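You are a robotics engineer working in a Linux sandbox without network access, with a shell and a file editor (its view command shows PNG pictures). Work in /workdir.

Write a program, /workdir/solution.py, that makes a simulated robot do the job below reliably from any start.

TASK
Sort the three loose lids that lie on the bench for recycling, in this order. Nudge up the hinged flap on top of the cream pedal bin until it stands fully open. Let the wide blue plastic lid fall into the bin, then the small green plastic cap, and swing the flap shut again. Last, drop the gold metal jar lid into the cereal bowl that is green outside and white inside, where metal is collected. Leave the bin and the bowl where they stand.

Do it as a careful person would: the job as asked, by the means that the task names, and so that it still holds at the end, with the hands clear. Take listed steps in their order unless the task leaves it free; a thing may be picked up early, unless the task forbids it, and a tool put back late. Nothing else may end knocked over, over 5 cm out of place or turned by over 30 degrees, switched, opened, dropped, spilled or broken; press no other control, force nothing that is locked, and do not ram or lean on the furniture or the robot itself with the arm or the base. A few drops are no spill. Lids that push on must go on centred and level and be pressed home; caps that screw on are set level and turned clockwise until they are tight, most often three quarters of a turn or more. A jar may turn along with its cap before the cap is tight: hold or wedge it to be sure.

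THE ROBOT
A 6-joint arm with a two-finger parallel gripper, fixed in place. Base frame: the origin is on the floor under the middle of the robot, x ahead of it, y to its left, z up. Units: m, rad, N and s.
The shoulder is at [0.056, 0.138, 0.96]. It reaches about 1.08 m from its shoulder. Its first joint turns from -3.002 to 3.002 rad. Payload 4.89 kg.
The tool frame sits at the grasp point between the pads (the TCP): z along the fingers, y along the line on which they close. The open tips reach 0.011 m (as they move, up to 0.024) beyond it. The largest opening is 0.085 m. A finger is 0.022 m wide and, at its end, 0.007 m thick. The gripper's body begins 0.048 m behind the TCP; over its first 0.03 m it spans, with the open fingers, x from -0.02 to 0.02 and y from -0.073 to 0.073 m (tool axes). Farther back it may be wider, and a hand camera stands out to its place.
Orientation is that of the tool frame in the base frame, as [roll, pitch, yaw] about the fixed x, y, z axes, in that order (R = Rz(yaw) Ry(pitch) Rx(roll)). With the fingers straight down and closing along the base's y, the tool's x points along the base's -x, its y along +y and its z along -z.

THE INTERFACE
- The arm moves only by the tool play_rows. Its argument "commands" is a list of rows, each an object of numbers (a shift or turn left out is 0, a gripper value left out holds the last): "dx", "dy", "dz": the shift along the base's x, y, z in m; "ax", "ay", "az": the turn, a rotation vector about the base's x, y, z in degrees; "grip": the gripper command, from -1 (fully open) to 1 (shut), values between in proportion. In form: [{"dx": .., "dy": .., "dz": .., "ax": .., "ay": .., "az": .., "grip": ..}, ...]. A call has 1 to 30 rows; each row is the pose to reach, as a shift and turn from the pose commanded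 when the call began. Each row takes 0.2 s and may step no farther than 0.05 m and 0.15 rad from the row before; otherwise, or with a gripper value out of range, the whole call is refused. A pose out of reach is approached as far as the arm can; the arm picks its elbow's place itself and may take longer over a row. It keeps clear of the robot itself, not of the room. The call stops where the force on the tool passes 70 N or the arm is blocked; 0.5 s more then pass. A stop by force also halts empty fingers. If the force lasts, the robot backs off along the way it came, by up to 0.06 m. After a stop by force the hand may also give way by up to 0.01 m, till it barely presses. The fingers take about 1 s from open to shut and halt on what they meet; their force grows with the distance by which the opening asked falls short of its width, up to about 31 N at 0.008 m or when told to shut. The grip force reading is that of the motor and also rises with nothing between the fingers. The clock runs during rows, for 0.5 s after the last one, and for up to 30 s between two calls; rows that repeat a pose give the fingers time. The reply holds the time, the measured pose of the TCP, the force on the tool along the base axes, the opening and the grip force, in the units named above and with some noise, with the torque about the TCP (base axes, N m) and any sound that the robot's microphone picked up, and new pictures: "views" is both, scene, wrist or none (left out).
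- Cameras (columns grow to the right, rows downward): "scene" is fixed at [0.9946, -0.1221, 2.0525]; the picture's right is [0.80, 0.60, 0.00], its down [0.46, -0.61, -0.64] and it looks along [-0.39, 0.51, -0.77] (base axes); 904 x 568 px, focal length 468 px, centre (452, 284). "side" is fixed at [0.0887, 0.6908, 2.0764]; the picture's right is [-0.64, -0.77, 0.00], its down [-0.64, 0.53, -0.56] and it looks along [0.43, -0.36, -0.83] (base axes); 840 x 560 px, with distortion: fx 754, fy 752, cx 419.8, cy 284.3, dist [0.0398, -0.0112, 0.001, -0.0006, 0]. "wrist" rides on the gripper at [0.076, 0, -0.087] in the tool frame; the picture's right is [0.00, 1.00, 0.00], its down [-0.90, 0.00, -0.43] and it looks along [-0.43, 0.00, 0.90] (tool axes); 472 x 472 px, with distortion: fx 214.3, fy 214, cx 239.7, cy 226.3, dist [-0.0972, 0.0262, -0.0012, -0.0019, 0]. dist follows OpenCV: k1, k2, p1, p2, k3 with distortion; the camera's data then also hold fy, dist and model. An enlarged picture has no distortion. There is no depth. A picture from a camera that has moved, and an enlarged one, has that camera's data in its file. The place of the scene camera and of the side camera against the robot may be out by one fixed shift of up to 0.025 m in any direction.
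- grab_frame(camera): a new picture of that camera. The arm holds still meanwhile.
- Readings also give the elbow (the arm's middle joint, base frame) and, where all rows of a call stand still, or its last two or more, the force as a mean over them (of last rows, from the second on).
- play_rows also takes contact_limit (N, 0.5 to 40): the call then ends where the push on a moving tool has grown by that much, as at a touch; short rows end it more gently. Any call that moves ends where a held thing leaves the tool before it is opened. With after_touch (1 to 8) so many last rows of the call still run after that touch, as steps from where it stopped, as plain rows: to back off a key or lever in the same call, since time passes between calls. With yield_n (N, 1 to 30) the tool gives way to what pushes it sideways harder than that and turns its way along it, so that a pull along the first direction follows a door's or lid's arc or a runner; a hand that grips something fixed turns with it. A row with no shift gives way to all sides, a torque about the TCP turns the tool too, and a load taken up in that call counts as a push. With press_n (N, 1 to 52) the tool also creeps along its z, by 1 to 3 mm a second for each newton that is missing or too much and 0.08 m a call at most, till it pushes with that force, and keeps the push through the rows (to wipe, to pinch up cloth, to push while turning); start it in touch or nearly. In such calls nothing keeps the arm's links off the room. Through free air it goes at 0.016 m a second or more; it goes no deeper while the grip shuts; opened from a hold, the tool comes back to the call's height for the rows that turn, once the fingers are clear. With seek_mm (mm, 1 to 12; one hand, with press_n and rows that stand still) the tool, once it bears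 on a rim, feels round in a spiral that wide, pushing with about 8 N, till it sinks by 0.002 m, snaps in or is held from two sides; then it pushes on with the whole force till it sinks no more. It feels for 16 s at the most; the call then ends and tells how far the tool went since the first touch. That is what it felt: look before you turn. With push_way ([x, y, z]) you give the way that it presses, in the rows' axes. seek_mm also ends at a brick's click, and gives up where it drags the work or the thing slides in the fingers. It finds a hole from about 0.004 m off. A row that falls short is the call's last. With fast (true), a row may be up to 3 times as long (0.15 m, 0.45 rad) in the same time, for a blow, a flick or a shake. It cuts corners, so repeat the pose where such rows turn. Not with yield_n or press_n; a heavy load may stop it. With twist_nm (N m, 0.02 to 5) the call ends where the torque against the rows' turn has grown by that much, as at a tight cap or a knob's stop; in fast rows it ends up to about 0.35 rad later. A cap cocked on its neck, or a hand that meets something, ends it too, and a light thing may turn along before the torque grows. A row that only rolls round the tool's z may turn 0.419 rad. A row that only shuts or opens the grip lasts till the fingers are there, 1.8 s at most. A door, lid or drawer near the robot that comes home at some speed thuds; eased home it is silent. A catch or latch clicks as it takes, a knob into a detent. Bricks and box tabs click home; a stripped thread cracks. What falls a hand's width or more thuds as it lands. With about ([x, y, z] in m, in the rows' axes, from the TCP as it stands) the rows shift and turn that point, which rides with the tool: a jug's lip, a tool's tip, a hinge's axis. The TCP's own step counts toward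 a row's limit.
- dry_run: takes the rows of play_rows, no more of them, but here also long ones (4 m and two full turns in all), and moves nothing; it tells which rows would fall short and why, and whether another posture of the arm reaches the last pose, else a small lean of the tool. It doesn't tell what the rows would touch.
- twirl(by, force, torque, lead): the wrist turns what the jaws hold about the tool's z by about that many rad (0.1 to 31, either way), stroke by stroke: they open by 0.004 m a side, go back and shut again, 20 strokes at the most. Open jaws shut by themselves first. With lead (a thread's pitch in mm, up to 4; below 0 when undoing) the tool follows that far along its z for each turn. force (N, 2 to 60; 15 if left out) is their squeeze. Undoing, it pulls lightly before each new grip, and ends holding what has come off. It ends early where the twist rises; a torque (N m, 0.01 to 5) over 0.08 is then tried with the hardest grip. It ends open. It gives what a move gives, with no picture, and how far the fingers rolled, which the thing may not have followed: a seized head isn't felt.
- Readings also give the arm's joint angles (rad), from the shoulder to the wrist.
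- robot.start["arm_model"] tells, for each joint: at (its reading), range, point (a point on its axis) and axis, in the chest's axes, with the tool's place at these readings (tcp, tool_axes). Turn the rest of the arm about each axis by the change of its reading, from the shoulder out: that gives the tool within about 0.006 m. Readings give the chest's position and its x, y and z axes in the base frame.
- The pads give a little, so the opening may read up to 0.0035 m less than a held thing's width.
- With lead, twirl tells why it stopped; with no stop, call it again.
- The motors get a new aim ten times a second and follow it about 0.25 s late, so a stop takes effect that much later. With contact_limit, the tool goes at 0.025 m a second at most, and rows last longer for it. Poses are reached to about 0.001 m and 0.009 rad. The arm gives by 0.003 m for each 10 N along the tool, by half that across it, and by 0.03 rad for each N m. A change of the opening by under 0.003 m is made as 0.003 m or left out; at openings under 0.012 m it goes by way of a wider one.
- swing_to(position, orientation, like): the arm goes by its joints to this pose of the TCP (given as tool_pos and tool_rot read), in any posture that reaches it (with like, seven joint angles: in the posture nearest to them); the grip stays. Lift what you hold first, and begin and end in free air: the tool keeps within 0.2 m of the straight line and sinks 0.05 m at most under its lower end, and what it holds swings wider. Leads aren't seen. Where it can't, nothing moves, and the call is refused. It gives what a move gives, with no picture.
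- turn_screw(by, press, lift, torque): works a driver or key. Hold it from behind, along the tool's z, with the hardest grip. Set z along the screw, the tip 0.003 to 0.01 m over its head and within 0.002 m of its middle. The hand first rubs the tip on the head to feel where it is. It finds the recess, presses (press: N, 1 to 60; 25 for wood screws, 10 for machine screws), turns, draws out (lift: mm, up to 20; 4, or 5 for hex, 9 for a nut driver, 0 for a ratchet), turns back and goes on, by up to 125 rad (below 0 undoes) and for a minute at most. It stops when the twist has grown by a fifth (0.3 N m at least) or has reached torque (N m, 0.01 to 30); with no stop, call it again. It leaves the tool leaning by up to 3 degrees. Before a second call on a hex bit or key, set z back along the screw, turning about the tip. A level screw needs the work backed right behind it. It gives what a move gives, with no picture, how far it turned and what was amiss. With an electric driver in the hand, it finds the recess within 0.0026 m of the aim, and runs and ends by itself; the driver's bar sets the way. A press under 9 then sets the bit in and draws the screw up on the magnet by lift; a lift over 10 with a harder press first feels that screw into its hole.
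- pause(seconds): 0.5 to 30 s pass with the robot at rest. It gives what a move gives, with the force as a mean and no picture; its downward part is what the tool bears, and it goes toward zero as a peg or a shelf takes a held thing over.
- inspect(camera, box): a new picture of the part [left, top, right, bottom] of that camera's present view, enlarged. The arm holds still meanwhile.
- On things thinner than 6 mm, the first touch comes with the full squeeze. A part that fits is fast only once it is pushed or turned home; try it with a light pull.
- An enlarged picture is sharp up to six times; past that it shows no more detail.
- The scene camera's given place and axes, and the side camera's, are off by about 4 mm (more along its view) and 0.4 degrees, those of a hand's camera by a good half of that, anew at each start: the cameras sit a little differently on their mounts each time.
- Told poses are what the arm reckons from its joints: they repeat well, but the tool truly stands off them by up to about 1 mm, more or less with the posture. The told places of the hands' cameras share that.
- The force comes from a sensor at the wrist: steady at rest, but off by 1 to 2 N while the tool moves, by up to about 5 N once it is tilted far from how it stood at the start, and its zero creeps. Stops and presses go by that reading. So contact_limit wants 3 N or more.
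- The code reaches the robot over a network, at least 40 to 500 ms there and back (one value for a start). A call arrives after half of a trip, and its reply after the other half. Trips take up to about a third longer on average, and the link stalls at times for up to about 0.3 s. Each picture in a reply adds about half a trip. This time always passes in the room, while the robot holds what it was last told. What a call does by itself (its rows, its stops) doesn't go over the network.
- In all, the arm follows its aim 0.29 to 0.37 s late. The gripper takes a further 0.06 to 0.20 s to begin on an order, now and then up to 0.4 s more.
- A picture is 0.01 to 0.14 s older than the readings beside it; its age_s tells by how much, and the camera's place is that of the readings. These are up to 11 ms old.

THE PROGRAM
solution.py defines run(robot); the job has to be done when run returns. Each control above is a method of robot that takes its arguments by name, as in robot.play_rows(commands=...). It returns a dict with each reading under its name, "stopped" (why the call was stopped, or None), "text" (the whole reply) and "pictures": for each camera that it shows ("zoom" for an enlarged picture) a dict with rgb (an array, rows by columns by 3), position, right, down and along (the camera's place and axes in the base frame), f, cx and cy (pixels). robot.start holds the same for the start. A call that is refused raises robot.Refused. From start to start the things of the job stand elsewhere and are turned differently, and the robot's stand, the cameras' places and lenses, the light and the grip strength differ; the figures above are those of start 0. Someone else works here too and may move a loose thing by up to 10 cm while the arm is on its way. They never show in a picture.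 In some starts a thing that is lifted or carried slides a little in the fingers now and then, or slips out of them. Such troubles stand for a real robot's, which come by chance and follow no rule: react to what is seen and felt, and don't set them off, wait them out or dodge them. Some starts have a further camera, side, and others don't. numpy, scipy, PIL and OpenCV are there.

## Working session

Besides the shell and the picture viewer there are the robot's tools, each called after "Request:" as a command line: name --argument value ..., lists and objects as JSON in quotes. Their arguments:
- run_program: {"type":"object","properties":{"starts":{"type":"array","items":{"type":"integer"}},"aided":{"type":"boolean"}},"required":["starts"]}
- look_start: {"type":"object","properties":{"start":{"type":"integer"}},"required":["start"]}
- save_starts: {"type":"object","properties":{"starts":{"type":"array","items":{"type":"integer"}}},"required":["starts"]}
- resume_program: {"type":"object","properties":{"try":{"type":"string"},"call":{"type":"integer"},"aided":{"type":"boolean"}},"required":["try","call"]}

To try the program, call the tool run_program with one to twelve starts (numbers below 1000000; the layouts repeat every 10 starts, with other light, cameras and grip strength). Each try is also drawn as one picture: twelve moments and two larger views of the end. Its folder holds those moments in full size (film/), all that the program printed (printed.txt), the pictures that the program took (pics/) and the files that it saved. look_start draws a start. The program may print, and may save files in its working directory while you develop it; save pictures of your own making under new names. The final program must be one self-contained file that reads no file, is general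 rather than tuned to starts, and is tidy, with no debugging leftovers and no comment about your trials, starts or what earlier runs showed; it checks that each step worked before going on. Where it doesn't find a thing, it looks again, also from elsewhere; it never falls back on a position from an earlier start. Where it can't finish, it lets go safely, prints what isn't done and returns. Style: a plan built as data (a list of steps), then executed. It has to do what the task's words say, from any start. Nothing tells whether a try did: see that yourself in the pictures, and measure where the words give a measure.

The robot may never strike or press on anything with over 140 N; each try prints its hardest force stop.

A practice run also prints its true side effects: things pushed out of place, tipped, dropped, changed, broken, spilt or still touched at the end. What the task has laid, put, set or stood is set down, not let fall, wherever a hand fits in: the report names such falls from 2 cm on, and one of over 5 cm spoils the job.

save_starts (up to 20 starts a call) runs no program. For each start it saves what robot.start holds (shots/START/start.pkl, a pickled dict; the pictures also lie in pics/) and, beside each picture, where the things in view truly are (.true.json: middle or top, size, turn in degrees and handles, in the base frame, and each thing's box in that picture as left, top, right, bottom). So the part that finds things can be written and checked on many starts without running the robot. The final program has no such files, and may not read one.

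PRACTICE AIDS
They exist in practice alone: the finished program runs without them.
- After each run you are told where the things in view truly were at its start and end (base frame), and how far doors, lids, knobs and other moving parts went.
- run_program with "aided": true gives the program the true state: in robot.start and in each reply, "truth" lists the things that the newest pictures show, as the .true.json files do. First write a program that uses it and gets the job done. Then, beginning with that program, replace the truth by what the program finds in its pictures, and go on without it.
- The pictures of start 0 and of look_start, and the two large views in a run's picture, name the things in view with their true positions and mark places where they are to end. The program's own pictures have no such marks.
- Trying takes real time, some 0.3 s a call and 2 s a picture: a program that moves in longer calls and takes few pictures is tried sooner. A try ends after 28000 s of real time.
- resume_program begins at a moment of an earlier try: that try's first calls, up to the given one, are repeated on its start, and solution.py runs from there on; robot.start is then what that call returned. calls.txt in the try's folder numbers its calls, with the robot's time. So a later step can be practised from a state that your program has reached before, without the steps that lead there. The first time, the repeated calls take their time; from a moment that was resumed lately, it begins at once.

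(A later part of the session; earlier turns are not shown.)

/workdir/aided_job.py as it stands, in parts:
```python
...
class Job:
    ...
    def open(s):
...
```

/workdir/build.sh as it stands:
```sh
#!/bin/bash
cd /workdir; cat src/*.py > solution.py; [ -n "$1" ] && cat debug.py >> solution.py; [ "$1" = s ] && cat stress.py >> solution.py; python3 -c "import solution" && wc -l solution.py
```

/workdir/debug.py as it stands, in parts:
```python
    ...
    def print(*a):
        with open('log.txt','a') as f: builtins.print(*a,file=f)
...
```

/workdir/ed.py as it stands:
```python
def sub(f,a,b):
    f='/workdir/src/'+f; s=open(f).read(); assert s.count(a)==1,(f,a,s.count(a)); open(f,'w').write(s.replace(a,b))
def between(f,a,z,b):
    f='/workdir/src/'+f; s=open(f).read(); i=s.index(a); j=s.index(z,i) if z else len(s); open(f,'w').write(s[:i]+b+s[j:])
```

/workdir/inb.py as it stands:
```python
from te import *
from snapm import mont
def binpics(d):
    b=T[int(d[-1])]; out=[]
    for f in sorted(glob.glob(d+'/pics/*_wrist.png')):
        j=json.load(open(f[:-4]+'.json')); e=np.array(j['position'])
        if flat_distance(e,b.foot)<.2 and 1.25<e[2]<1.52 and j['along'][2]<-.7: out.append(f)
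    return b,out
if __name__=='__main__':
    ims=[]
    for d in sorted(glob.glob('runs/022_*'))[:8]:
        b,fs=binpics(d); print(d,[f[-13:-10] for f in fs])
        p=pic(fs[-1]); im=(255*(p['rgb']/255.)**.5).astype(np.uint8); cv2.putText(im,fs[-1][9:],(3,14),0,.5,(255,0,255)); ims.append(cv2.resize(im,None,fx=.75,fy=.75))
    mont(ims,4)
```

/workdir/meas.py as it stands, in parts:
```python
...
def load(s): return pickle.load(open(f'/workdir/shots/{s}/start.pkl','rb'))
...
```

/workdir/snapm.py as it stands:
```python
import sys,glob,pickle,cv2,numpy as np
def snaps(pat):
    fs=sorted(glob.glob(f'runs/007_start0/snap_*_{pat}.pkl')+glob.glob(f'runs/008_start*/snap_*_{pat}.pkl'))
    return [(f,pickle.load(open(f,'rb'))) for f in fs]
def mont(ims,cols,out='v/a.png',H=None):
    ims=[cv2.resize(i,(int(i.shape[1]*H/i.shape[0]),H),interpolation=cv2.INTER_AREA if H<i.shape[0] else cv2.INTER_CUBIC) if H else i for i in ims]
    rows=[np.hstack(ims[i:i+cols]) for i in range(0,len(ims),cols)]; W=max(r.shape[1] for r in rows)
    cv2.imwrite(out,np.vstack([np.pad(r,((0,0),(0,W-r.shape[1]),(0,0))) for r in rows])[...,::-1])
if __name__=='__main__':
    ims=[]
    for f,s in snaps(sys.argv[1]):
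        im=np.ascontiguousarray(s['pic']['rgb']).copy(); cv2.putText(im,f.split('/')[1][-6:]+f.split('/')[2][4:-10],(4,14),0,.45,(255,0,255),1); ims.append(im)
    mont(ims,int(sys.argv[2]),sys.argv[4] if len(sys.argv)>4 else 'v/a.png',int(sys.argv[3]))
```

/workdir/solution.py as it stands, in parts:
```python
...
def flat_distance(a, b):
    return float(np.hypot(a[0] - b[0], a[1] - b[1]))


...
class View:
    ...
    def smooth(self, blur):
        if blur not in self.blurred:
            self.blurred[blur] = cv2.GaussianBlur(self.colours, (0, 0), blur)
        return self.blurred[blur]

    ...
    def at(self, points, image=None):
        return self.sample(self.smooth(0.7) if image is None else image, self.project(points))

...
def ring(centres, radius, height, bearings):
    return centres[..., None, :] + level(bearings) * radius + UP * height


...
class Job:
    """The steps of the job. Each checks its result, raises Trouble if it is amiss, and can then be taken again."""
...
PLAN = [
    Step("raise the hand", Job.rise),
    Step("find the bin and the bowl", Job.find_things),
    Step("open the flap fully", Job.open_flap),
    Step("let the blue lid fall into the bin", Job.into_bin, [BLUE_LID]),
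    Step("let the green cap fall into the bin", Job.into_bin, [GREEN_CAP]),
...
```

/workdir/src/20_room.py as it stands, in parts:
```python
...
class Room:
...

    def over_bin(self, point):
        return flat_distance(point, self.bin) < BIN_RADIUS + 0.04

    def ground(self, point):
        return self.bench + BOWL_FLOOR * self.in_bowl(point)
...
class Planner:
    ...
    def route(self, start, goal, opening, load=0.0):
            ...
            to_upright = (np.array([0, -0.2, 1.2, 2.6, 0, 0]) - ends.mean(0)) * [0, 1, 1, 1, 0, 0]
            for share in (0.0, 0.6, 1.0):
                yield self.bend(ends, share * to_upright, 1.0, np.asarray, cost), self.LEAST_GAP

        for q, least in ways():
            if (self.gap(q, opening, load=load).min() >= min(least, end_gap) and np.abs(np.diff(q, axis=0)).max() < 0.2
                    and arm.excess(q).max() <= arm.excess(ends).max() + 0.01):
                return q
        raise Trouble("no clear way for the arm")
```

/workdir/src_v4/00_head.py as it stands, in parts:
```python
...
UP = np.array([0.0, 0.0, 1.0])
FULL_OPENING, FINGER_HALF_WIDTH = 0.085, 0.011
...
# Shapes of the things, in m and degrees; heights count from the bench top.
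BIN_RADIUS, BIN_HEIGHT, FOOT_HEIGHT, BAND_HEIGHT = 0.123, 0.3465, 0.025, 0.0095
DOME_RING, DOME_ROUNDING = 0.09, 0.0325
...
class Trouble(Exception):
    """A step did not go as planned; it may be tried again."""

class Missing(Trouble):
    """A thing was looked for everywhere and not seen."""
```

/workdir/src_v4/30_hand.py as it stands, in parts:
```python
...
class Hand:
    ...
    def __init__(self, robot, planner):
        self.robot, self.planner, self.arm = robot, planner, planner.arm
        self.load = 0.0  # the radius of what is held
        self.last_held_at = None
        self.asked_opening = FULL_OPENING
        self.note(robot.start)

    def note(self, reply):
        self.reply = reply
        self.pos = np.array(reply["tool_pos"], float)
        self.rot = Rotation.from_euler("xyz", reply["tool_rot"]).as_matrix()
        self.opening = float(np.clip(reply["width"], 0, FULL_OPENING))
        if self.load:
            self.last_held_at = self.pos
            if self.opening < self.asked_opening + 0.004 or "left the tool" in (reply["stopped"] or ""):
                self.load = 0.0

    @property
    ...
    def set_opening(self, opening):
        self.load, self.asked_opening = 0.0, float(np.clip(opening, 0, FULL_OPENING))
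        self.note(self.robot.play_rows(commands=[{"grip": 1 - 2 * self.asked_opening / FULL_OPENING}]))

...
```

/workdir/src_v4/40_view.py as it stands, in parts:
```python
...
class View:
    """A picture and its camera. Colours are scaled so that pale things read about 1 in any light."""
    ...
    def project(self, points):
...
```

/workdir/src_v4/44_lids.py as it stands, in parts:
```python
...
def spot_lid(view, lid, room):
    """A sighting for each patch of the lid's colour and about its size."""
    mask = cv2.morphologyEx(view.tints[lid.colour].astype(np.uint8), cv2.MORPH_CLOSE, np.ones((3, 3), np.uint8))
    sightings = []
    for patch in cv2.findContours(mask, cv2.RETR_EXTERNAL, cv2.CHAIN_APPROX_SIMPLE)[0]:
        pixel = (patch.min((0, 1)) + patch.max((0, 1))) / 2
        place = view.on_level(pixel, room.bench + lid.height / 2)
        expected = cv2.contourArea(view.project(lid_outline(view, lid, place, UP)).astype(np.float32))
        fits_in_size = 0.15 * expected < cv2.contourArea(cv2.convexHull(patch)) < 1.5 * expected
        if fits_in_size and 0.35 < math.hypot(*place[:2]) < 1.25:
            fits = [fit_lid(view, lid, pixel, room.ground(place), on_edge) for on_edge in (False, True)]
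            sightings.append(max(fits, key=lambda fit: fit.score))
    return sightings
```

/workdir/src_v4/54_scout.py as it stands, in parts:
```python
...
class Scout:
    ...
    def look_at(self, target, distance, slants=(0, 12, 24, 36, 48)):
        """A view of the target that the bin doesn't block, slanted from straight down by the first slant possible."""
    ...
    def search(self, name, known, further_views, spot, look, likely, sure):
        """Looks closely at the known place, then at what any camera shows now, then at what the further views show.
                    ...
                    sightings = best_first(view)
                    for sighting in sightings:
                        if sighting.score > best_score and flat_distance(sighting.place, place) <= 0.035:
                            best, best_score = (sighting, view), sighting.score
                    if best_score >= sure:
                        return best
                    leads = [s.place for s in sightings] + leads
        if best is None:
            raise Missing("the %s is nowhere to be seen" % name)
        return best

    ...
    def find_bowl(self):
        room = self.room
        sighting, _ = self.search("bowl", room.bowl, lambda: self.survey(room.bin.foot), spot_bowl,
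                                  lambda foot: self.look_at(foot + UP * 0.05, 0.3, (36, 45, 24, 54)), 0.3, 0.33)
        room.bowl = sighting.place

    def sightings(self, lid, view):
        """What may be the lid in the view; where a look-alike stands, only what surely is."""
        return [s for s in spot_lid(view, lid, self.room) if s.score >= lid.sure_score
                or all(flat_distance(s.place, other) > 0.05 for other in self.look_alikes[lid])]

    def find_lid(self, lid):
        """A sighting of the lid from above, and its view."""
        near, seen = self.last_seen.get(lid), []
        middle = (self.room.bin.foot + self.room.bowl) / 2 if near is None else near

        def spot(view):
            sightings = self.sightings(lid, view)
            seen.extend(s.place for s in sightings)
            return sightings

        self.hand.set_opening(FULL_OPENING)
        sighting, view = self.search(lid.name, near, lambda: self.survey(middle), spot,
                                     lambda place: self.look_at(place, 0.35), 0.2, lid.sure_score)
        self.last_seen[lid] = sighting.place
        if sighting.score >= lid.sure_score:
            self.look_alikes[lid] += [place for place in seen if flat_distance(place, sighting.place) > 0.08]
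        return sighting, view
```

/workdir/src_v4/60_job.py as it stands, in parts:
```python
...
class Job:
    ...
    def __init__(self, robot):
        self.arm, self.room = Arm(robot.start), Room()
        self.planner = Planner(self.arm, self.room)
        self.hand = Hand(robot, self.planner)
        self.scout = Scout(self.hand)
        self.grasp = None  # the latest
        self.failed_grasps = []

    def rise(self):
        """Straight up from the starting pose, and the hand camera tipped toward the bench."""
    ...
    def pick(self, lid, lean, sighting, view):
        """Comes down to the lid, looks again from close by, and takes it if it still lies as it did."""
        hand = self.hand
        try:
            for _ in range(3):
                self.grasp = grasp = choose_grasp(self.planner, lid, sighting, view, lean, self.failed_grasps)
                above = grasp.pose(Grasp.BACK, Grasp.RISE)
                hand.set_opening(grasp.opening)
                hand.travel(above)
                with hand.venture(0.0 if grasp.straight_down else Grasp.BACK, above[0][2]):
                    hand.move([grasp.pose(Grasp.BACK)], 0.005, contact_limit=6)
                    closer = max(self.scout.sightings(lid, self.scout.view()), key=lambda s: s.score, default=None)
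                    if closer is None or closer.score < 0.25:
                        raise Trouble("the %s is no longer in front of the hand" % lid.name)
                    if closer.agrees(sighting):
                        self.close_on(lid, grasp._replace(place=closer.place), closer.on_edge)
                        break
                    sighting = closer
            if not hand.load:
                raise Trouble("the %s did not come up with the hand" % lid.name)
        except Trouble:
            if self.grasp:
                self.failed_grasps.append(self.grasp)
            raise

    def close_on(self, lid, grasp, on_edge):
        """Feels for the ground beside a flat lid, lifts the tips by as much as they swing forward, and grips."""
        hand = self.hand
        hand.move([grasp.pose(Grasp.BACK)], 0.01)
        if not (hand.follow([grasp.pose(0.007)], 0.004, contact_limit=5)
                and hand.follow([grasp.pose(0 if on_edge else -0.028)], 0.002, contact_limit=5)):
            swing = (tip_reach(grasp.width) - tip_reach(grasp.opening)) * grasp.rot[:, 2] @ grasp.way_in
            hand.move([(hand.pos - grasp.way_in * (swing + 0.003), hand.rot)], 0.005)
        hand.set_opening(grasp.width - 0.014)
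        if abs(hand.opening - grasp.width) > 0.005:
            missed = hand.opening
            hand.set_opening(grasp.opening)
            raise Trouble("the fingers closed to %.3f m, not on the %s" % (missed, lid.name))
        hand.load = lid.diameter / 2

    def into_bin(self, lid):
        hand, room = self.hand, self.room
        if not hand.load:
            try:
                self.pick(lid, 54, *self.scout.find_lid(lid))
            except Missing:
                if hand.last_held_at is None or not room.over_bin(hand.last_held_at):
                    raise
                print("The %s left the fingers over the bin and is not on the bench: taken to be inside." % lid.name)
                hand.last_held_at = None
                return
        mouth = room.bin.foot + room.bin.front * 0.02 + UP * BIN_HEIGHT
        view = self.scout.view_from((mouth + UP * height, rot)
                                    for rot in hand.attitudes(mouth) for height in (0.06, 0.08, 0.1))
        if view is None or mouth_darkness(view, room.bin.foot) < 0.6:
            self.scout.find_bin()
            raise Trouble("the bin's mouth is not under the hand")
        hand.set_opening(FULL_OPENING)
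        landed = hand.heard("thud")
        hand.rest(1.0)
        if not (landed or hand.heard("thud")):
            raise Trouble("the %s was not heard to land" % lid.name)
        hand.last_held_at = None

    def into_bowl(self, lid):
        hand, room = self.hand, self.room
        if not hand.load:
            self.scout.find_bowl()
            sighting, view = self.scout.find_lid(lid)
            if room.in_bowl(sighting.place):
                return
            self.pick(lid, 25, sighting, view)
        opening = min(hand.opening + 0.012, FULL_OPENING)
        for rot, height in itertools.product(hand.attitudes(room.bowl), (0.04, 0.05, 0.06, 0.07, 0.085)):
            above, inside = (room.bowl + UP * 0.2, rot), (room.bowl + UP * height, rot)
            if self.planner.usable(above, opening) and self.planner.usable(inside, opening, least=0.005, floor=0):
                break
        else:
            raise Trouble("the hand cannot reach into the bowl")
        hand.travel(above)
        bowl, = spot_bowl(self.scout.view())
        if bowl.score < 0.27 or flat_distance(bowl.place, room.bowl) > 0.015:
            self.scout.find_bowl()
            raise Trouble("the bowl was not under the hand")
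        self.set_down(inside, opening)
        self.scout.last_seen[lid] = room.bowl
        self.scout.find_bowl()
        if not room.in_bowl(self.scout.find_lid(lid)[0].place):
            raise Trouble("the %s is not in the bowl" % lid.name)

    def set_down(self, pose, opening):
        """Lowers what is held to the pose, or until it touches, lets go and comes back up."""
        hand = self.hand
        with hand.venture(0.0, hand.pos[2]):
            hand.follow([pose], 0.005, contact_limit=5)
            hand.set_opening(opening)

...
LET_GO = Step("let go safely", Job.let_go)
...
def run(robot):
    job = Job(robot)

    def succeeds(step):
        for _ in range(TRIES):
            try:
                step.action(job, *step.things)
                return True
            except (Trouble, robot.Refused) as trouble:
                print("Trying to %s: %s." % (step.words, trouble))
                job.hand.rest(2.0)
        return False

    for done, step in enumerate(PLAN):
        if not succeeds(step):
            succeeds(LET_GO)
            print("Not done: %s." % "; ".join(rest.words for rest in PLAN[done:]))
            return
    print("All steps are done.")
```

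```bash
cd /workdir && python - <<'EOF'
from ed import *
sub('44_lids.py','''            sightings.append(max(fits, key=lambda fit: fit.score))
    return sightings
''','''            sightings.append(max(fits, key=lambda fit: fit.score))
    return sightings


def lies_in_bin(view, lid, bin_):
    """Whether a patch of the bin's dim floor stands out from the rest in the lid's colour."""
    bearings = np.radians(np.arange(0, 360, 5))
    floor = np.vstack([ring(bin_.foot, radius, BIN_FLOOR, bearings) for radius in np.arange(0, 0.085, 0.006)])
    colours = np.log(view.at(floor, view.smooth(3.0)))
    tint = {"blue": [-0.4, 0, 0.4], "green": [-0.6, 1, -0.4]}[lid.colour]
    return np.max((colours - np.median(colours, 0)) @ tint) > 0.1
''')
sub('00_head.py','''BIN_RADIUS, BIN_HEIGHT, FOOT_HEIGHT, BAND_HEIGHT = 0.123, 0.3465, 0.025, 0.0095''','''BIN_RADIUS, BIN_HEIGHT, BIN_FLOOR, FOOT_HEIGHT, BAND_HEIGHT = 0.123, 0.3465, 0.035, 0.025, 0.0095''')
sub('00_head.py','''

class Missing(Trouble):
    """A thing was looked for everywhere and not seen."""
''','')
sub('54_scout.py','raise Missing(','raise Trouble(')
sub('54_scout.py','''    def sightings(self, lid, view):''','''    def sees_in_bin(self, lid):
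        view = self.look_at(self.room.bin.foot + UP * BIN_HEIGHT, 0.17, (0, 12))
        return view is not None and lies_in_bin(view, lid, self.room.bin)

    def sightings(self, lid, view):''')
sub('20_room.py','''    def over_bin(self, point):
        return flat_distance(point, self.bin) < BIN_RADIUS + 0.04

''','')
sub('30_hand.py','''        self.last_held_at = None
''','')
sub('30_hand.py','''        if self.load:
            self.last_held_at = self.pos
            if self.opening < self.asked_opening + 0.004 or "left the tool" in (reply["stopped"] or ""):
                self.load = 0.0
''','''        if self.opening < self.asked_opening + 0.004 or "left the tool" in (reply["stopped"] or ""):
            self.load = 0.0
''')
between('60_job.py','''            try:
                self.pick(lid, 54''','        mouth = room.bin.foot','''            hand.set_opening(FULL_OPENING)
            if lid in self.gripped and self.scout.sees_in_bin(lid):
                return
            self.pick(lid, 54, *self.scout.find_lid(lid))
''')
sub('60_job.py','''            raise Trouble("the %s was not heard to land" % lid.name)
        hand.last_held_at = None
''','''            raise Trouble("the %s was not heard to land" % lid.name)
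''')
sub('60_job.py','''        self.failed_grasps = []
''','''        self.failed_grasps = []
        self.gripped = set()  # lids that have been in the fingers, and so may have fallen anywhere
''')
sub('60_job.py','''        hand.load = lid.diameter / 2
''','''        hand.load = lid.diameter / 2
        self.gripped.add(lid)
''')
sub('54_scout.py','''        self.hand.set_opening(FULL_OPENING)
        sighting, view = self.search(lid.name''','''        sighting, view = self.search(lid.name''')
sub('60_job.py','''        if not hand.load:
            self.scout.find_bowl()
''','''        if not hand.load:
            hand.set_opening(FULL_OPENING)
            self.scout.find_bowl()
''')
sub('60_job.py','''        self.set_down(inside, opening)
''','''        self.set_down(inside, opening)
        hand.set_opening(FULL_OPENING)
''')
EOF
./build.sh; sed -n '/def into_bin/,/def set_down/p' solution.py; sed -n '/def pick/,/def close_on/p' solution.py | tail -8; sed -n 36,44p solution.py
```

```text
1224 solution.py
    def into_bin(self, lid):
        hand, room = self.hand, self.room
        if not hand.load:
            hand.set_opening(FULL_OPENING)
            if lid in self.gripped and self.scout.sees_in_bin(lid):
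                return
            self.pick(lid, 54, *self.scout.find_lid(lid))
        mouth = room.bin.foot + room.bin.front * 0.02 + UP * BIN_HEIGHT
        view = self.scout.view_from((mouth + UP * height, rot)
                                    for rot in hand.attitudes(mouth) for height in (0.06, 0.08, 0.1))
        if view is None or mouth_darkness(view, room.bin.foot) < 0.6:
            self.scout.find_bin()
            raise Trouble("the bin's mouth is not under the hand")
        hand.set_opening(FULL_OPENING)
        landed = hand.heard("thud")
        hand.rest(1.0)
        if not (landed or hand.heard("thud")):
            raise Trouble("the %s was not heard to land" % lid.name)

    def into_bowl(self, lid):
        hand, room = self.hand, self.room
        if not hand.load:
            hand.set_opening(FULL_OPENING)
            self.scout.find_bowl()
            sighting, view = self.scout.find_lid(lid)
            if room.in_bowl(sighting.place):
                return
            self.pick(lid, 25, sighting, view)
        opening = min(hand.opening + 0.012, FULL_OPENING)
        for rot, height in itertools.product(hand.attitudes(room.bowl), (0.04, 0.05, 0.06, 0.07, 0.085)):
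            above, inside = (room.bowl + UP * 0.2, rot), (room.bowl + UP * height, rot)
            if self.planner.usable(above, opening) and self.planner.usable(inside, opening, least=0.005, floor=0):
                break
        else:
            raise Trouble("the hand cannot reach into the bowl")
        hand.travel(above)
        bowl, = spot_bowl(self.scout.view())
        if bowl.score < 0.27 or flat_distance(bowl.place, room.bowl) > 0.015:
            self.scout.find_bowl()
            raise Trouble("the bowl was not under the hand")
        self.set_down(inside, opening)
        hand.set_opening(FULL_OPENING)
        self.scout.last_seen[lid] = room.bowl
        self.scout.find_bowl()
        if not room.in_bowl(self.scout.find_lid(lid)[0].place):
            raise Trouble("the %s is not in the bowl" % lid.name)

    def set_down(self, pose, opening):
            if not hand.load:
                raise Trouble("the %s did not come up with the hand" % lid.name)
        except Trouble:
            if self.grasp:
                self.failed_grasps.append(self.grasp)
            raise

    def close_on(self, lid, grasp, on_edge):

class Trouble(Exception):
    """A step did not go as planned; it may be tried again."""


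# ---------------------------------------------------------------- geometry

def unit(v):
    v = np.asarray(v, float)
```

```bash
cd /workdir && cat > stress6.py <<'EOF'


_run=run
_l=lies_in_bin
def lies_in_bin(view,lid,bin_):
    bearings = np.radians(np.arange(0, 360, 5))
    floor = np.vstack([ring(bin_.foot, radius, BIN_FLOOR, bearings) for radius in np.arange(0, 0.085, 0.006)])
    c = np.log(view.at(floor, view.smooth(3.0))); c=c-np.median(c,0)
    print('INBIN',lid.colour,'blue %.2f green %.2f'%((c@[-.4,0,.4]).max(),(c@[-.6,1,-.4]).max()),TR[0])
    return _l(view,lid,bin_)
TR=[None]
def run(robot):
    S=dict(job=None,done=set(),lid=None)
    i0=Job.__init__
    def init(s,r): i0(s,r); S['job']=s
    Job.__init__=init
    c0=Job.close_on
    def close_on(s,lid,*a): c0(s,lid,*a); S['lid']=lid
    Job.close_on=close_on
    class R:
        start=robot.start; Refused=robot.Refused
        def pause(s,**k): return robot.pause(**k)
        def grab_frame(s,camera):
            rep=robot.grab_frame(camera=camera); b=S['job'].room.bin
            if b: TR[0]=[(round(max(t['size']),3),round(flat_distance(t['centre'],b),3),round(t['centre'][2],3),t.get('tilt')) for t in rep['truth'] if t['name']=='lid' and flat_distance(t['centre'],b)<.12]
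            return rep
        def play_rows(s,commands,**k):
            h=S['job'].hand
            if h.load and S['lid'] not in S['done'] and 'dx' in commands[0]:
                for n,c in enumerate(commands):
                    if flat_distance(h.pos+[c['dx'],c['dy'],c['dz']],S['job'].room.bin)<.075:
                        S['done'].add(S['lid']); commands=[dict(c) for c in commands[:n+3]]
                        commands[n]['grip']=1-2*min(h.opening+.02,.085)/.085
                        rep=robot.play_rows(commands=commands,**k); rep['stopped']='the held thing left the tool'
                        return rep
            return robot.play_rows(commands=commands,**k)
    PLAN[:]=PLAN[:5]
    _run(R())
EOF
./build.sh d; cat stress6.py >> solution.py
```

```text
1269 solution.py
```

Request:
run_program --starts '[111,112,113,115,116,118]' --aided true

```text
start 111: the program ran to its end; ended at 186 s after 90 calls; force stops 0; side effects: coffee jar/cap was dropped, not set down; cooking oil bottle/cap was dropped, not set down; picture: runs/025_start111/film.png
truly, at the start (base frame, m): pedal bin lid middle [0.623, -0.268, 1.263], turned to -0.0 degrees (shut 0.0, open 94.0); lid middle [0.269, -0.622, 0.913], turned -135.0 degrees; pedal bin middle [0.622, -0.269, 1.072], turned 135.0 degrees; lid middle [0.382, -0.453, 0.909], turned -135.0 degrees; lid middle [0.339, -0.552, 0.907], turned -135.0 degrees; cereal bowl middle [0.61, -0.578, 0.934], turned 126.0 degrees; pedal middle [0.728, -0.163, 0.939], turned to -0.0 degrees (shut 0.0, open 6.0)
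truly, at the end (base frame, m): pedal bin lid middle [0.518, -0.373, 1.374], turned to 94.0 degrees (shut 0.0, open 94.0); lid middle [0.581, -0.235, 0.937], turned -75.0 degrees; pedal bin middle [0.622, -0.269, 1.072], turned 135.0 degrees; lid middle [0.595, -0.292, 0.933], turned -109.0 degrees; lid middle [0.339, -0.552, 0.907], turned -135.0 degrees; cereal bowl middle [0.61, -0.578, 0.934], turned 126.0 degrees; pedal middle [0.728, -0.163, 0.939], turned to -0.0 degrees (shut 0.0, open 6.0); mug middle [0.721, -0.41, 0.947], turned -165.0 degrees
truly, parts that move: pedal bin lid turns from 0 (shut) to 94 (open) degrees: -0 at the start, -0 to 94 on the way, 94 at the end; pedal turns from 0 (shut) to 6 (open) degrees: -0 at the start, -0 to -0 on the way, -0 at the end; kettle lid turns from 0 (shut) to 82 (open) degrees: -0 at the start, -0 to -0 on the way, -0 at the end; kitchen scale tare button slides from 0 (shut) to 2 (open) mm: -0 at the start, -0 to -0 on the way, -0 at the end; towel drawer slides from 0 (shut) to 380 (open) mm: 0 at the start, 0 to 0 on the way, 0 at the end; kettle switch turns from 0 (shut) to 14 (open) degrees: 0 at the start, 0 to 0 on the way, 0 at the end; toaster browning dial turns from 0 (shut) to 250 (open) degrees: 100 at the start, 100 to 100 on the way, 100 at the end; toaster cancel button slides from 0 (shut) to 2 (open) mm: -0 at the start, -0 to -0 on the way, -0 at the end
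Trying to let the blue lid fall into the bin: it slipped out of the fingers.
INBIN blue blue 0.24 green 0.00 [(0.066, 0.058, 0.937, 0)]
Trying to let the green cap fall into the bin: it slipped out of the fingers.
INBIN green blue 0.25 green 0.22 [(0.066, 0.058, 0.937, 0), (0.037, 0.038, 0.933, 0)]
All steps are done.

start 112: the program ran to its end; ended at 415 s after 196 calls; force stops 0; side effects: coffee jar/cap was dropped, not set down; picture: runs/025_start112/film.png
truly, at the start (base frame, m): pedal bin lid middle [0.515, 0.517, 1.263], turned to -0.0 degrees (shut 0.0, open 94.0); lid middle [0.87, 0.163, 0.913], turned -45.0 degrees; pedal bin middle [0.516, 0.516, 1.072], turned -135.0 degrees; lid middle [0.7, 0.276, 0.909], turned -45.0 degrees; lid middle [0.799, 0.233, 0.907], turned -45.0 degrees; cereal bowl middle [0.873, 0.416, 0.934], turned 59.0 degrees
truly, at the end (base frame, m): pedal bin lid middle [0.621, 0.412, 1.374], turned to 94.0 degrees (shut 0.0, open 94.0); lid middle [0.537, 0.491, 0.937], turned -19.0 degrees; pedal bin middle [0.516, 0.516, 1.072], turned -135.0 degrees; lid middle [0.799, 0.233, 0.907], turned -45.0 degrees; cereal bowl middle [0.873, 0.416, 0.934], turned 59.0 degrees; teaspoon middle [1.096, -0.106, 0.907], turned -45.0 degrees
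truly, parts that move: pedal bin lid turns from 0 (shut) to 94 (open) degrees: -0 at the start, -0 to 94 on the way, 94 at the end; kettle lid turns from 0 (shut) to 82 (open) degrees: -0 at the start, -0 to -0 on the way, -0 at the end; kitchen scale tare button slides from 0 (shut) to 2 (open) mm: -0 at the start, -0 to -0 on the way, -0 at the end; pedal turns from 0 (shut) to 6 (open) degrees: -0 at the start, -0 to -0 on the way, -0 at the end; toaster browning dial turns from 0 (shut) to 250 (open) degrees: 100 at the start, 100 to 100 on the way, 100 at the end; toaster cancel button slides from 0 (shut) to 2 (open) mm: -0 at the start, -0 to -0 on the way, -0 at the end; toaster lever slides from 0 (shut) to 76 (open) mm: -0 at the start, -0 to -0 on the way, -0 at the end; cutlery drawer slides from 0 (shut) to 380 (open) mm: 0.1 at the start, 0.1 to 0.1 on the way, 0.1 at the end
Trying to let the blue lid fall into the bin: it slipped out of the fingers.
INBIN blue blue 0.17 green 0.03 [(0.066, 0.034, 0.937, 0)]
Trying to let the green cap fall into the bin: it slipped out of the fingers.
INBIN green blue 0.15 green 0.04 [(0.066, 0.035, 0.937, 0), (0.037, 0.098, 0.933, 180)]
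Trying to let the green cap fall into the bin: the green cap is nowhere to be seen.
INBIN green blue 0.17 green 0.04 [(0.066, 0.035, 0.937, 0), (0.037, 0.098, 0.933, 180)]
Trying to let the green cap fall into the bin: the green cap is nowhere to be seen.
INBIN green blue 0.18 green 0.07 [(0.066, 0.035, 0.937, 0), (0.037, 0.098, 0.933, 180)]
Trying to let the green cap fall into the bin: the green cap is nowhere to be seen.
INBIN green blue 0.16 green 0.06 [(0.066, 0.035, 0.937, 0), (0.037, 0.098, 0.933, 180)]
Trying to let the green cap fall into the bin: the green cap is nowhere to be seen.
INBIN green blue 0.17 green 0.05 [(0.066, 0.035, 0.937, 0), (0.037, 0.098, 0.933, 180)]
Trying to let the green cap fall into the bin: the green cap is nowhere to be seen.
Not done: let the green cap fall into the bin.

start 113: the program ran to its end; ended at 181 s after 92 calls; force stops 0; side effects: coffee jar/cap was dropped, not set down; picture: runs/025_start113/film.png
truly, at the start (base frame, m): pedal bin lid middle [0.674, 0.132, 1.263], turned to -0.0 degrees (shut 0.0, open 94.0); lid middle [0.73, -0.35, 0.913], turned -90.0 degrees; pedal bin middle [0.674, 0.131, 1.072], turned 176.0 degrees; lid middle [0.69, -0.15, 0.909], turned -90.0 degrees; lid middle [0.73, -0.25, 0.907], turned -90.0 degrees; cereal bowl middle [0.927, -0.249, 0.934], turned 66.0 degrees; pedal middle [0.684, 0.281, 0.939], turned to -0.0 degrees (shut 0.0, open 6.0)
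truly, at the end (base frame, m): pedal bin lid middle [0.664, -0.017, 1.374], turned to 94.0 degrees (shut 0.0, open 94.0); lid middle [0.685, 0.095, 0.937], turned -65.0 degrees; pedal bin middle [0.674, 0.131, 1.072], turned 176.0 degrees; lid middle [0.618, 0.105, 0.933], turned -62.0 degrees; lid middle [0.73, -0.25, 0.907], turned -90.0 degrees; cereal bowl middle [0.927, -0.249, 0.934], turned 66.0 degrees; pedal middle [0.685, 0.281, 0.939], turned to -0.0 degrees (shut 0.0, open 6.0)
truly, parts that move: pedal bin lid turns from 0 (shut) to 94 (open) degrees: -0 at the start, -0 to 94 on the way, 94 at the end; pedal turns from 0 (shut) to 6 (open) degrees: -0 at the start, -0 to -0 on the way, -0 at the end; kitchen scale tare button slides from 0 (shut) to 2 (open) mm: -0 at the start, -0 to -0 on the way, -0 at the end; kettle lid turns from 0 (shut) to 82 (open) degrees: -0 at the start, -0 to -0 on the way, -0 at the end; toaster browning dial turns from 0 (shut) to 250 (open) degrees: 100 at the start, 100 to 100 on the way, 100 at the end; toaster cancel button slides from 0 (shut) to 2 (open) mm: -0 at the start, -0 to -0 on the way, -0 at the end; cutlery drawer slides from 0 (shut) to 380 (open) mm: 0.1 at the start, 0.1 to 0.1 on the way, 0.1 at the end; towel drawer slides from 0 (shut) to 380 (open) mm: 0 at the start, 0 to 0 on the way, 0 at the end
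Trying to let the blue lid fall into the bin: it slipped out of the fingers.
INBIN blue blue 0.20 green 0.01 [(0.066, 0.038, 0.937, 0)]
Trying to let the green cap fall into the bin: it slipped out of the fingers.
INBIN green blue 0.20 green 0.27 [(0.066, 0.038, 0.937, 0), (0.037, 0.065, 0.933, 0)]
All steps are done.

start 115: the program ran to its end; ended at 202 s after 97 calls; force stops 0; side effects: coffee jar/cap was dropped, not set down; cooking oil bottle/cap was dropped, not set down; picture: runs/025_start115/film.png
truly, at the start (base frame, m): pedal bin lid middle [0.404, 0.533, 1.263], turned to -0.0 degrees (shut 0.0, open 94.0); lid middle [0.87, 0.163, 0.913], turned -45.0 degrees; pedal bin middle [0.405, 0.532, 1.072], turned -138.0 degrees; lid middle [0.7, 0.276, 0.909], turned -45.0 degrees; lid middle [0.799, 0.233, 0.907], turned -45.0 degrees; cereal bowl middle [0.81, 0.447, 0.934], turned 88.0 degrees
truly, at the end (base frame, m): pedal bin lid middle [0.504, 0.422, 1.374], turned to 94.0 degrees (shut 0.0, open 94.0); lid middle [0.434, 0.508, 0.937], turned -4.0 degrees; pedal bin middle [0.405, 0.532, 1.072], turned -138.0 degrees; lid middle [0.381, 0.483, 0.933], turned -4.0 degrees; lid middle [0.799, 0.233, 0.907], turned -45.0 degrees; cereal bowl middle [0.81, 0.447, 0.934], turned 88.0 degrees; pedal middle [0.305, 0.644, 0.939], turned to -0.0 degrees (shut 0.0, open 6.0)
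truly, parts that move: pedal bin lid turns from 0 (shut) to 94 (open) degrees: -0 at the start, -0 to 94 on the way, 94 at the end; kettle lid turns from 0 (shut) to 82 (open) degrees: -0 at the start, -0 to -0 on the way, -0 at the end; kitchen scale tare button slides from 0 (shut) to 2 (open) mm: -0 at the start, -0 to -0 on the way, -0 at the end; towel drawer slides from 0 (shut) to 380 (open) mm: 0 at the start, 0 to 0 on the way, 0 at the end; pedal turns from 0 (shut) to 6 (open) degrees: -0 at the start, -0 to -0 on the way, -0 at the end; toaster browning dial turns from 0 (shut) to 250 (open) degrees: 100 at the start, 100 to 100 on the way, 100 at the end; toaster cancel button slides from 0 (shut) to 2 (open) mm: -0 at the start, -0 to -0 on the way, -0 at the end; cutlery drawer slides from 0 (shut) to 380 (open) mm: 0.1 at the start, 0.1 to 0.1 on the way, 0.1 at the end
Trying to let the blue lid fall into the bin: it slipped out of the fingers.
INBIN blue blue 0.19 green 0.03 [(0.066, 0.039, 0.937, 0)]
Trying to let the green cap fall into the bin: it slipped out of the fingers.
INBIN green blue 0.19 green 0.35 [(0.066, 0.039, 0.937, 0), (0.037, 0.056, 0.933, 0)]
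All steps are done.

start 116: the program ran to its end; ended at 188 s after 92 calls; force stops 0; side effects: none; picture: runs/025_start116/film.png
truly, at the start (base frame, m): pedal bin lid middle [0.672, 0.05, 1.263], turned to -0.0 degrees (shut 0.0, open 94.0); lid middle [0.73, -0.5, 0.913], turned -90.0 degrees; pedal bin middle [0.672, 0.051, 1.072], turned -10.0 degrees; lid middle [0.69, -0.3, 0.909], turned -90.0 degrees; lid middle [0.73, -0.4, 0.907], turned -90.0 degrees; cereal bowl middle [0.938, -0.405, 0.934], turned -43.0 degrees; pedal middle [0.646, -0.097, 0.939], turned to -0.0 degrees (shut 0.0, open 6.0)
truly, at the end (base frame, m): pedal bin lid middle [0.698, 0.197, 1.374], turned to 94.0 degrees (shut 0.0, open 94.0); lid middle [0.66, 0.11, 0.937], turned 96.0 degrees; pedal bin middle [0.671, 0.051, 1.072], turned -10.0 degrees; lid middle [0.688, 0.055, 0.933], turned 70.0 degrees; lid middle [0.73, -0.4, 0.907], turned -90.0 degrees; cereal bowl middle [0.938, -0.405, 0.934], turned -43.0 degrees; pedal middle [0.644, -0.096, 0.939], turned to -0.0 degrees (shut 0.0, open 6.0)
truly, parts that move: pedal bin lid turns from 0 (shut) to 94 (open) degrees: -0 at the start, -0 to 94 on the way, 94 at the end; pedal turns from 0 (shut) to 6 (open) degrees: -0 at the start, -0 to -0 on the way, -0 at the end; kitchen scale tare button slides from 0 (shut) to 2 (open) mm: -0 at the start, -0 to -0 on the way, -0 at the end; kettle lid turns from 0 (shut) to 82 (open) degrees: -0 at the start, -0 to -0 on the way, -0 at the end; cutlery drawer slides from 0 (shut) to 380 (open) mm: 0.1 at the start, 0.1 to 0.1 on the way, 0.1 at the end; towel drawer slides from 0 (shut) to 380 (open) mm: 0 at the start, 0 to 0 on the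 way, 0 at the end
Trying to let the blue lid fall into the bin: it slipped out of the fingers.
INBIN blue blue 0.40 green 0.02 [(0.066, 0.013, 0.957, 90)]
Trying to let the green cap fall into the bin: it slipped out of the fingers.
INBIN green blue 0.10 green 0.10 [(0.066, 0.062, 0.937, 180), (0.037, 0.016, 0.933, 180)]
All steps are done.

start 118: the program ran to its end; ended at 361 s after 198 calls; force stops 0; side effects: none; picture: runs/025_start118/film.png
truly, at the start (base frame, m): pedal bin lid middle [0.438, 0.499, 1.263], turned to -0.0 degrees (shut 0.0, open 94.0); lid middle [0.87, 0.163, 0.913], turned -45.0 degrees; pedal bin middle [0.438, 0.5, 1.072], turned 47.0 degrees; lid middle [0.7, 0.276, 0.909], turned -45.0 degrees; lid middle [0.799, 0.233, 0.907], turned -45.0 degrees; cereal bowl middle [0.908, 0.447, 0.934], turned 86.0 degrees; pedal middle [0.547, 0.398, 0.939], turned to -0.0 degrees (shut 0.0, open 6.0)
truly, at the end (base frame, m): pedal bin lid middle [0.329, 0.601, 1.374], turned to 94.0 degrees (shut 0.0, open 94.0); pedal bin middle [0.438, 0.5, 1.072], turned 47.0 degrees; lid middle [0.799, 0.233, 0.907], turned -45.0 degrees; cereal bowl middle [0.908, 0.447, 0.934], turned 86.0 degrees; teaspoon middle [1.096, -0.106, 0.907], turned -45.0 degrees
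truly, parts that move: pedal bin lid turns from 0 (shut) to 94 (open) degrees: -0 at the start, -0 to 94 on the way, 94 at the end; pedal turns from 0 (shut) to 6 (open) degrees: -0 at the start, -0 to -0 on the way, -0 at the end; kettle lid turns from 0 (shut) to 82 (open) degrees: -0 at the start, -0 to -0 on the way, -0 at the end; kitchen scale tare button slides from 0 (shut) to 2 (open) mm: -0 at the start, -0 to -0 on the way, -0 at the end
Trying to let the blue lid fall into the bin: it slipped out of the fingers.
INBIN blue blue 0.23 green 0.02 [(0.066, 0.054, 0.937, 0)]
Trying to let the green cap fall into the bin: it slipped out of the fingers.
INBIN green blue 0.25 green 0.07 [(0.066, 0.054, 0.937, 0), (0.037, 0.029, 0.933, 180)]
Trying to let the green cap fall into the bin: the green cap is nowhere to be seen.
INBIN green blue 0.23 green 0.08 [(0.066, 0.054, 0.937, 0), (0.037, 0.029, 0.933, 180)]
Trying to let the green cap fall into the bin: the green cap is nowhere to be seen.
INBIN green blue 0.24 green 0.09 [(0.066, 0.054, 0.937, 0), (0.037, 0.029, 0.933, 180)]
Trying to let the green cap fall into the bin: the green cap is nowhere to be seen.
INBIN green blue 0.23 green 0.09 [(0.066, 0.054, 0.937, 0), (0.037, 0.029, 0.933, 180)]
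Trying to let the green cap fall into the bin: the green cap is nowhere to be seen.
INBIN green blue 0.25 green 0.05 [(0.066, 0.054, 0.937, 0), (0.037, 0.029, 0.933, 180)]
Trying to let the green cap fall into the bin: the green cap is nowhere to be seen.
Not done: let the green cap fall into the bin.
```

```bash
cd /workdir && ./build.sh; cat > inb4.py <<'EOF'
from inb import *
ims=[]
for d in ('runs/025_start112','runs/025_start118','runs/025_start116'):
    b,fs=binpics(d)
    fs=[f for f in fs if (lambda j:flat_distance(j['position'],b.foot)<.05 and abs(j['position'][2]-1.416)<.012)(json.load(open(f[:-4]+'.json')))]
    for f in fs[:3]:
        p=pic(f); v=View(p,.9); m=v.project(b.foot+UP*.035).astype(int); r=70
        im=p['rgb'][max(m[1]-r,0):m[1]+r,m[0]-r:m[0]+r]; print(f,np.median(im[50:90,50:90],(0,1)),im[60:80,60:80].std((0,1)).round(1))
        im=cv2.resize(np.clip(cv2.GaussianBlur(im.astype(np.float32),(0,0),1)*5,0,255).astype(np.uint8),(350,350)); cv2.putText(im,f[14:-4],(3,14),0,.5,(255,0,255)); ims.append(im)
mont(ims,4)
EOF
python inb4.py
```

```text
1224 solution.py
runs/025_start112/pics/089_wrist.png [14. 10.  6.] [5.8 6.4 7.5]
runs/025_start112/pics/092_wrist.png [13.  9.  5.] [5.2 5.9 6.9]
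runs/025_start112/pics/120_wrist.png [11.  8.  4.] [5.5 5.8 7. ]
runs/025_start118/pics/079_wrist.png [22. 18. 10.] [3.1 2.8 2.7]
runs/025_start118/pics/082_wrist.png [23. 18. 11.] [2.9 2.9 2.6]
runs/025_start118/pics/107_wrist.png [19. 15.  8.] [3.3 3.2 3. ]
runs/025_start116/pics/088_wrist.png [19. 16. 12.] [6.  5.3 8. ]
runs/025_start116/pics/091_wrist.png [17. 15. 10.] [6.1 5.9 8.2]
runs/025_start116/pics/116_wrist.png [20. 17. 11.] [3.8 3.9 3.1]
```

View /workdir/v/a.png

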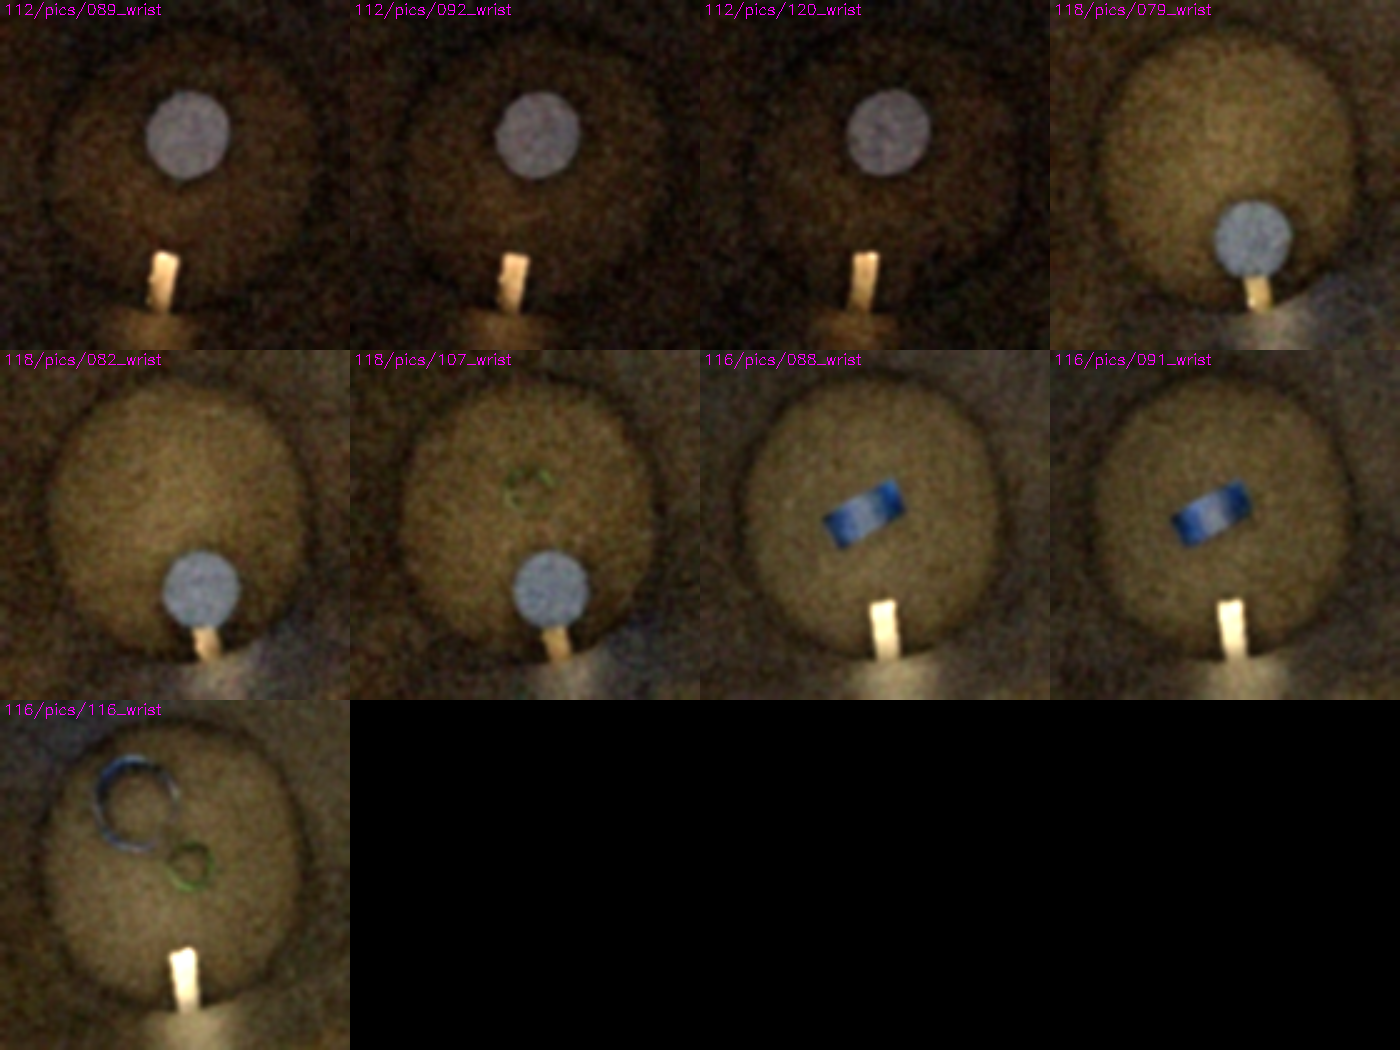

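```bash
cd /workdir && python - <<'EOF'
from ed import *
sub('00_head.py','''    """A step did not go as planned; it may be tried again."""
''','''    """A step did not go as planned; it may be tried again."""


class Missing(Trouble):
    """A thing was looked for everywhere and not seen."""
''')
sub('54_scout.py','raise Trouble("the %s is nowhere','raise Missing("the %s is nowhere')
sub('44_lids.py','''    """Whether a patch of the bin's dim floor stands out from the rest in the lid's colour."""''',
'''    """Whether a patch of the bin's dim floor stands out in the lid's colour; an upturned lid may not."""''')
sub('30_hand.py','''        self.asked_opening = FULL_OPENING
        self.note''','''        self.last_held_at = None
        self.asked_opening = FULL_OPENING
        self.note''')
sub('30_hand.py','''        if self.opening < self.asked_opening + 0.004 or "left the tool" in (reply["stopped"] or ""):
            self.load = 0.0
''','''        if self.load:
            self.last_held_at = self.pos
            if self.opening < self.asked_opening + 0.004 or "left the tool" in (reply["stopped"] or ""):
                self.load = 0.0
''')
sub('60_job.py','''        self.gripped = set()  # lids that have been in the fingers, and so may have fallen anywhere
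''','''        self.gripped = None  # the lid that was last in the fingers
        self.doubts = []
''')
sub('60_job.py','''        hand.load = lid.diameter / 2
        self.gripped.add(lid)
''','''        hand.load, hand.last_held_at, self.gripped = lid.diameter / 2, hand.pos, lid
''')
sub('60_job.py','''            if lid in self.gripped and self.scout.sees_in_bin(lid):
                return
            self.pick(lid, 54, *self.scout.find_lid(lid))
''','''            fell_at_bin = self.gripped is lid and flat_distance(hand.last_held_at, room.bin) < BIN_RADIUS + 0.02
            if fell_at_bin and self.scout.sees_in_bin(lid):
                return
            try:
                self.pick(lid, 54, *self.scout.find_lid(lid))
            except Missing:
                if not fell_at_bin:
                    raise
                self.doubts.append("the %s fell over the bin, and is seen neither in it nor on the bench" % lid.name)
                return
''')
between('60_job.py','    for done, step in enumerate(PLAN):','','''    not_done = list(itertools.dropwhile(succeeds, PLAN))
    if not_done:
        succeeds(LET_GO)
        print("Not done: %s." % "; ".join(step.words for step in not_done))
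    if job.doubts:
        print("Not confirmed: %s." % "; ".join(job.doubts))
    if not (not_done or job.doubts):
        print("All steps are done.")
''')
EOF
./build.sh; sed -n '/^def run/,$p' solution.py; awk 'length>120{print FILENAME": "FNR": "length}' solution.py; ./build.sh d; cat stress6.py >> solution.py
```

```text
1240 solution.py
def run(robot):
    job = Job(robot)

    def succeeds(step):
        for _ in range(TRIES):
            try:
                step.action(job, *step.things)
                return True
            except (Trouble, robot.Refused) as trouble:
                print("Trying to %s: %s." % (step.words, trouble))
                job.hand.rest(2.0)
        return False

    not_done = list(itertools.dropwhile(succeeds, PLAN))
    if not_done:
        succeeds(LET_GO)
        print("Not done: %s." % "; ".join(step.words for step in not_done))
    if job.doubts:
        print("Not confirmed: %s." % "; ".join(job.doubts))
    if not (not_done or job.doubts):
        print("All steps are done.")
1285 solution.py
```

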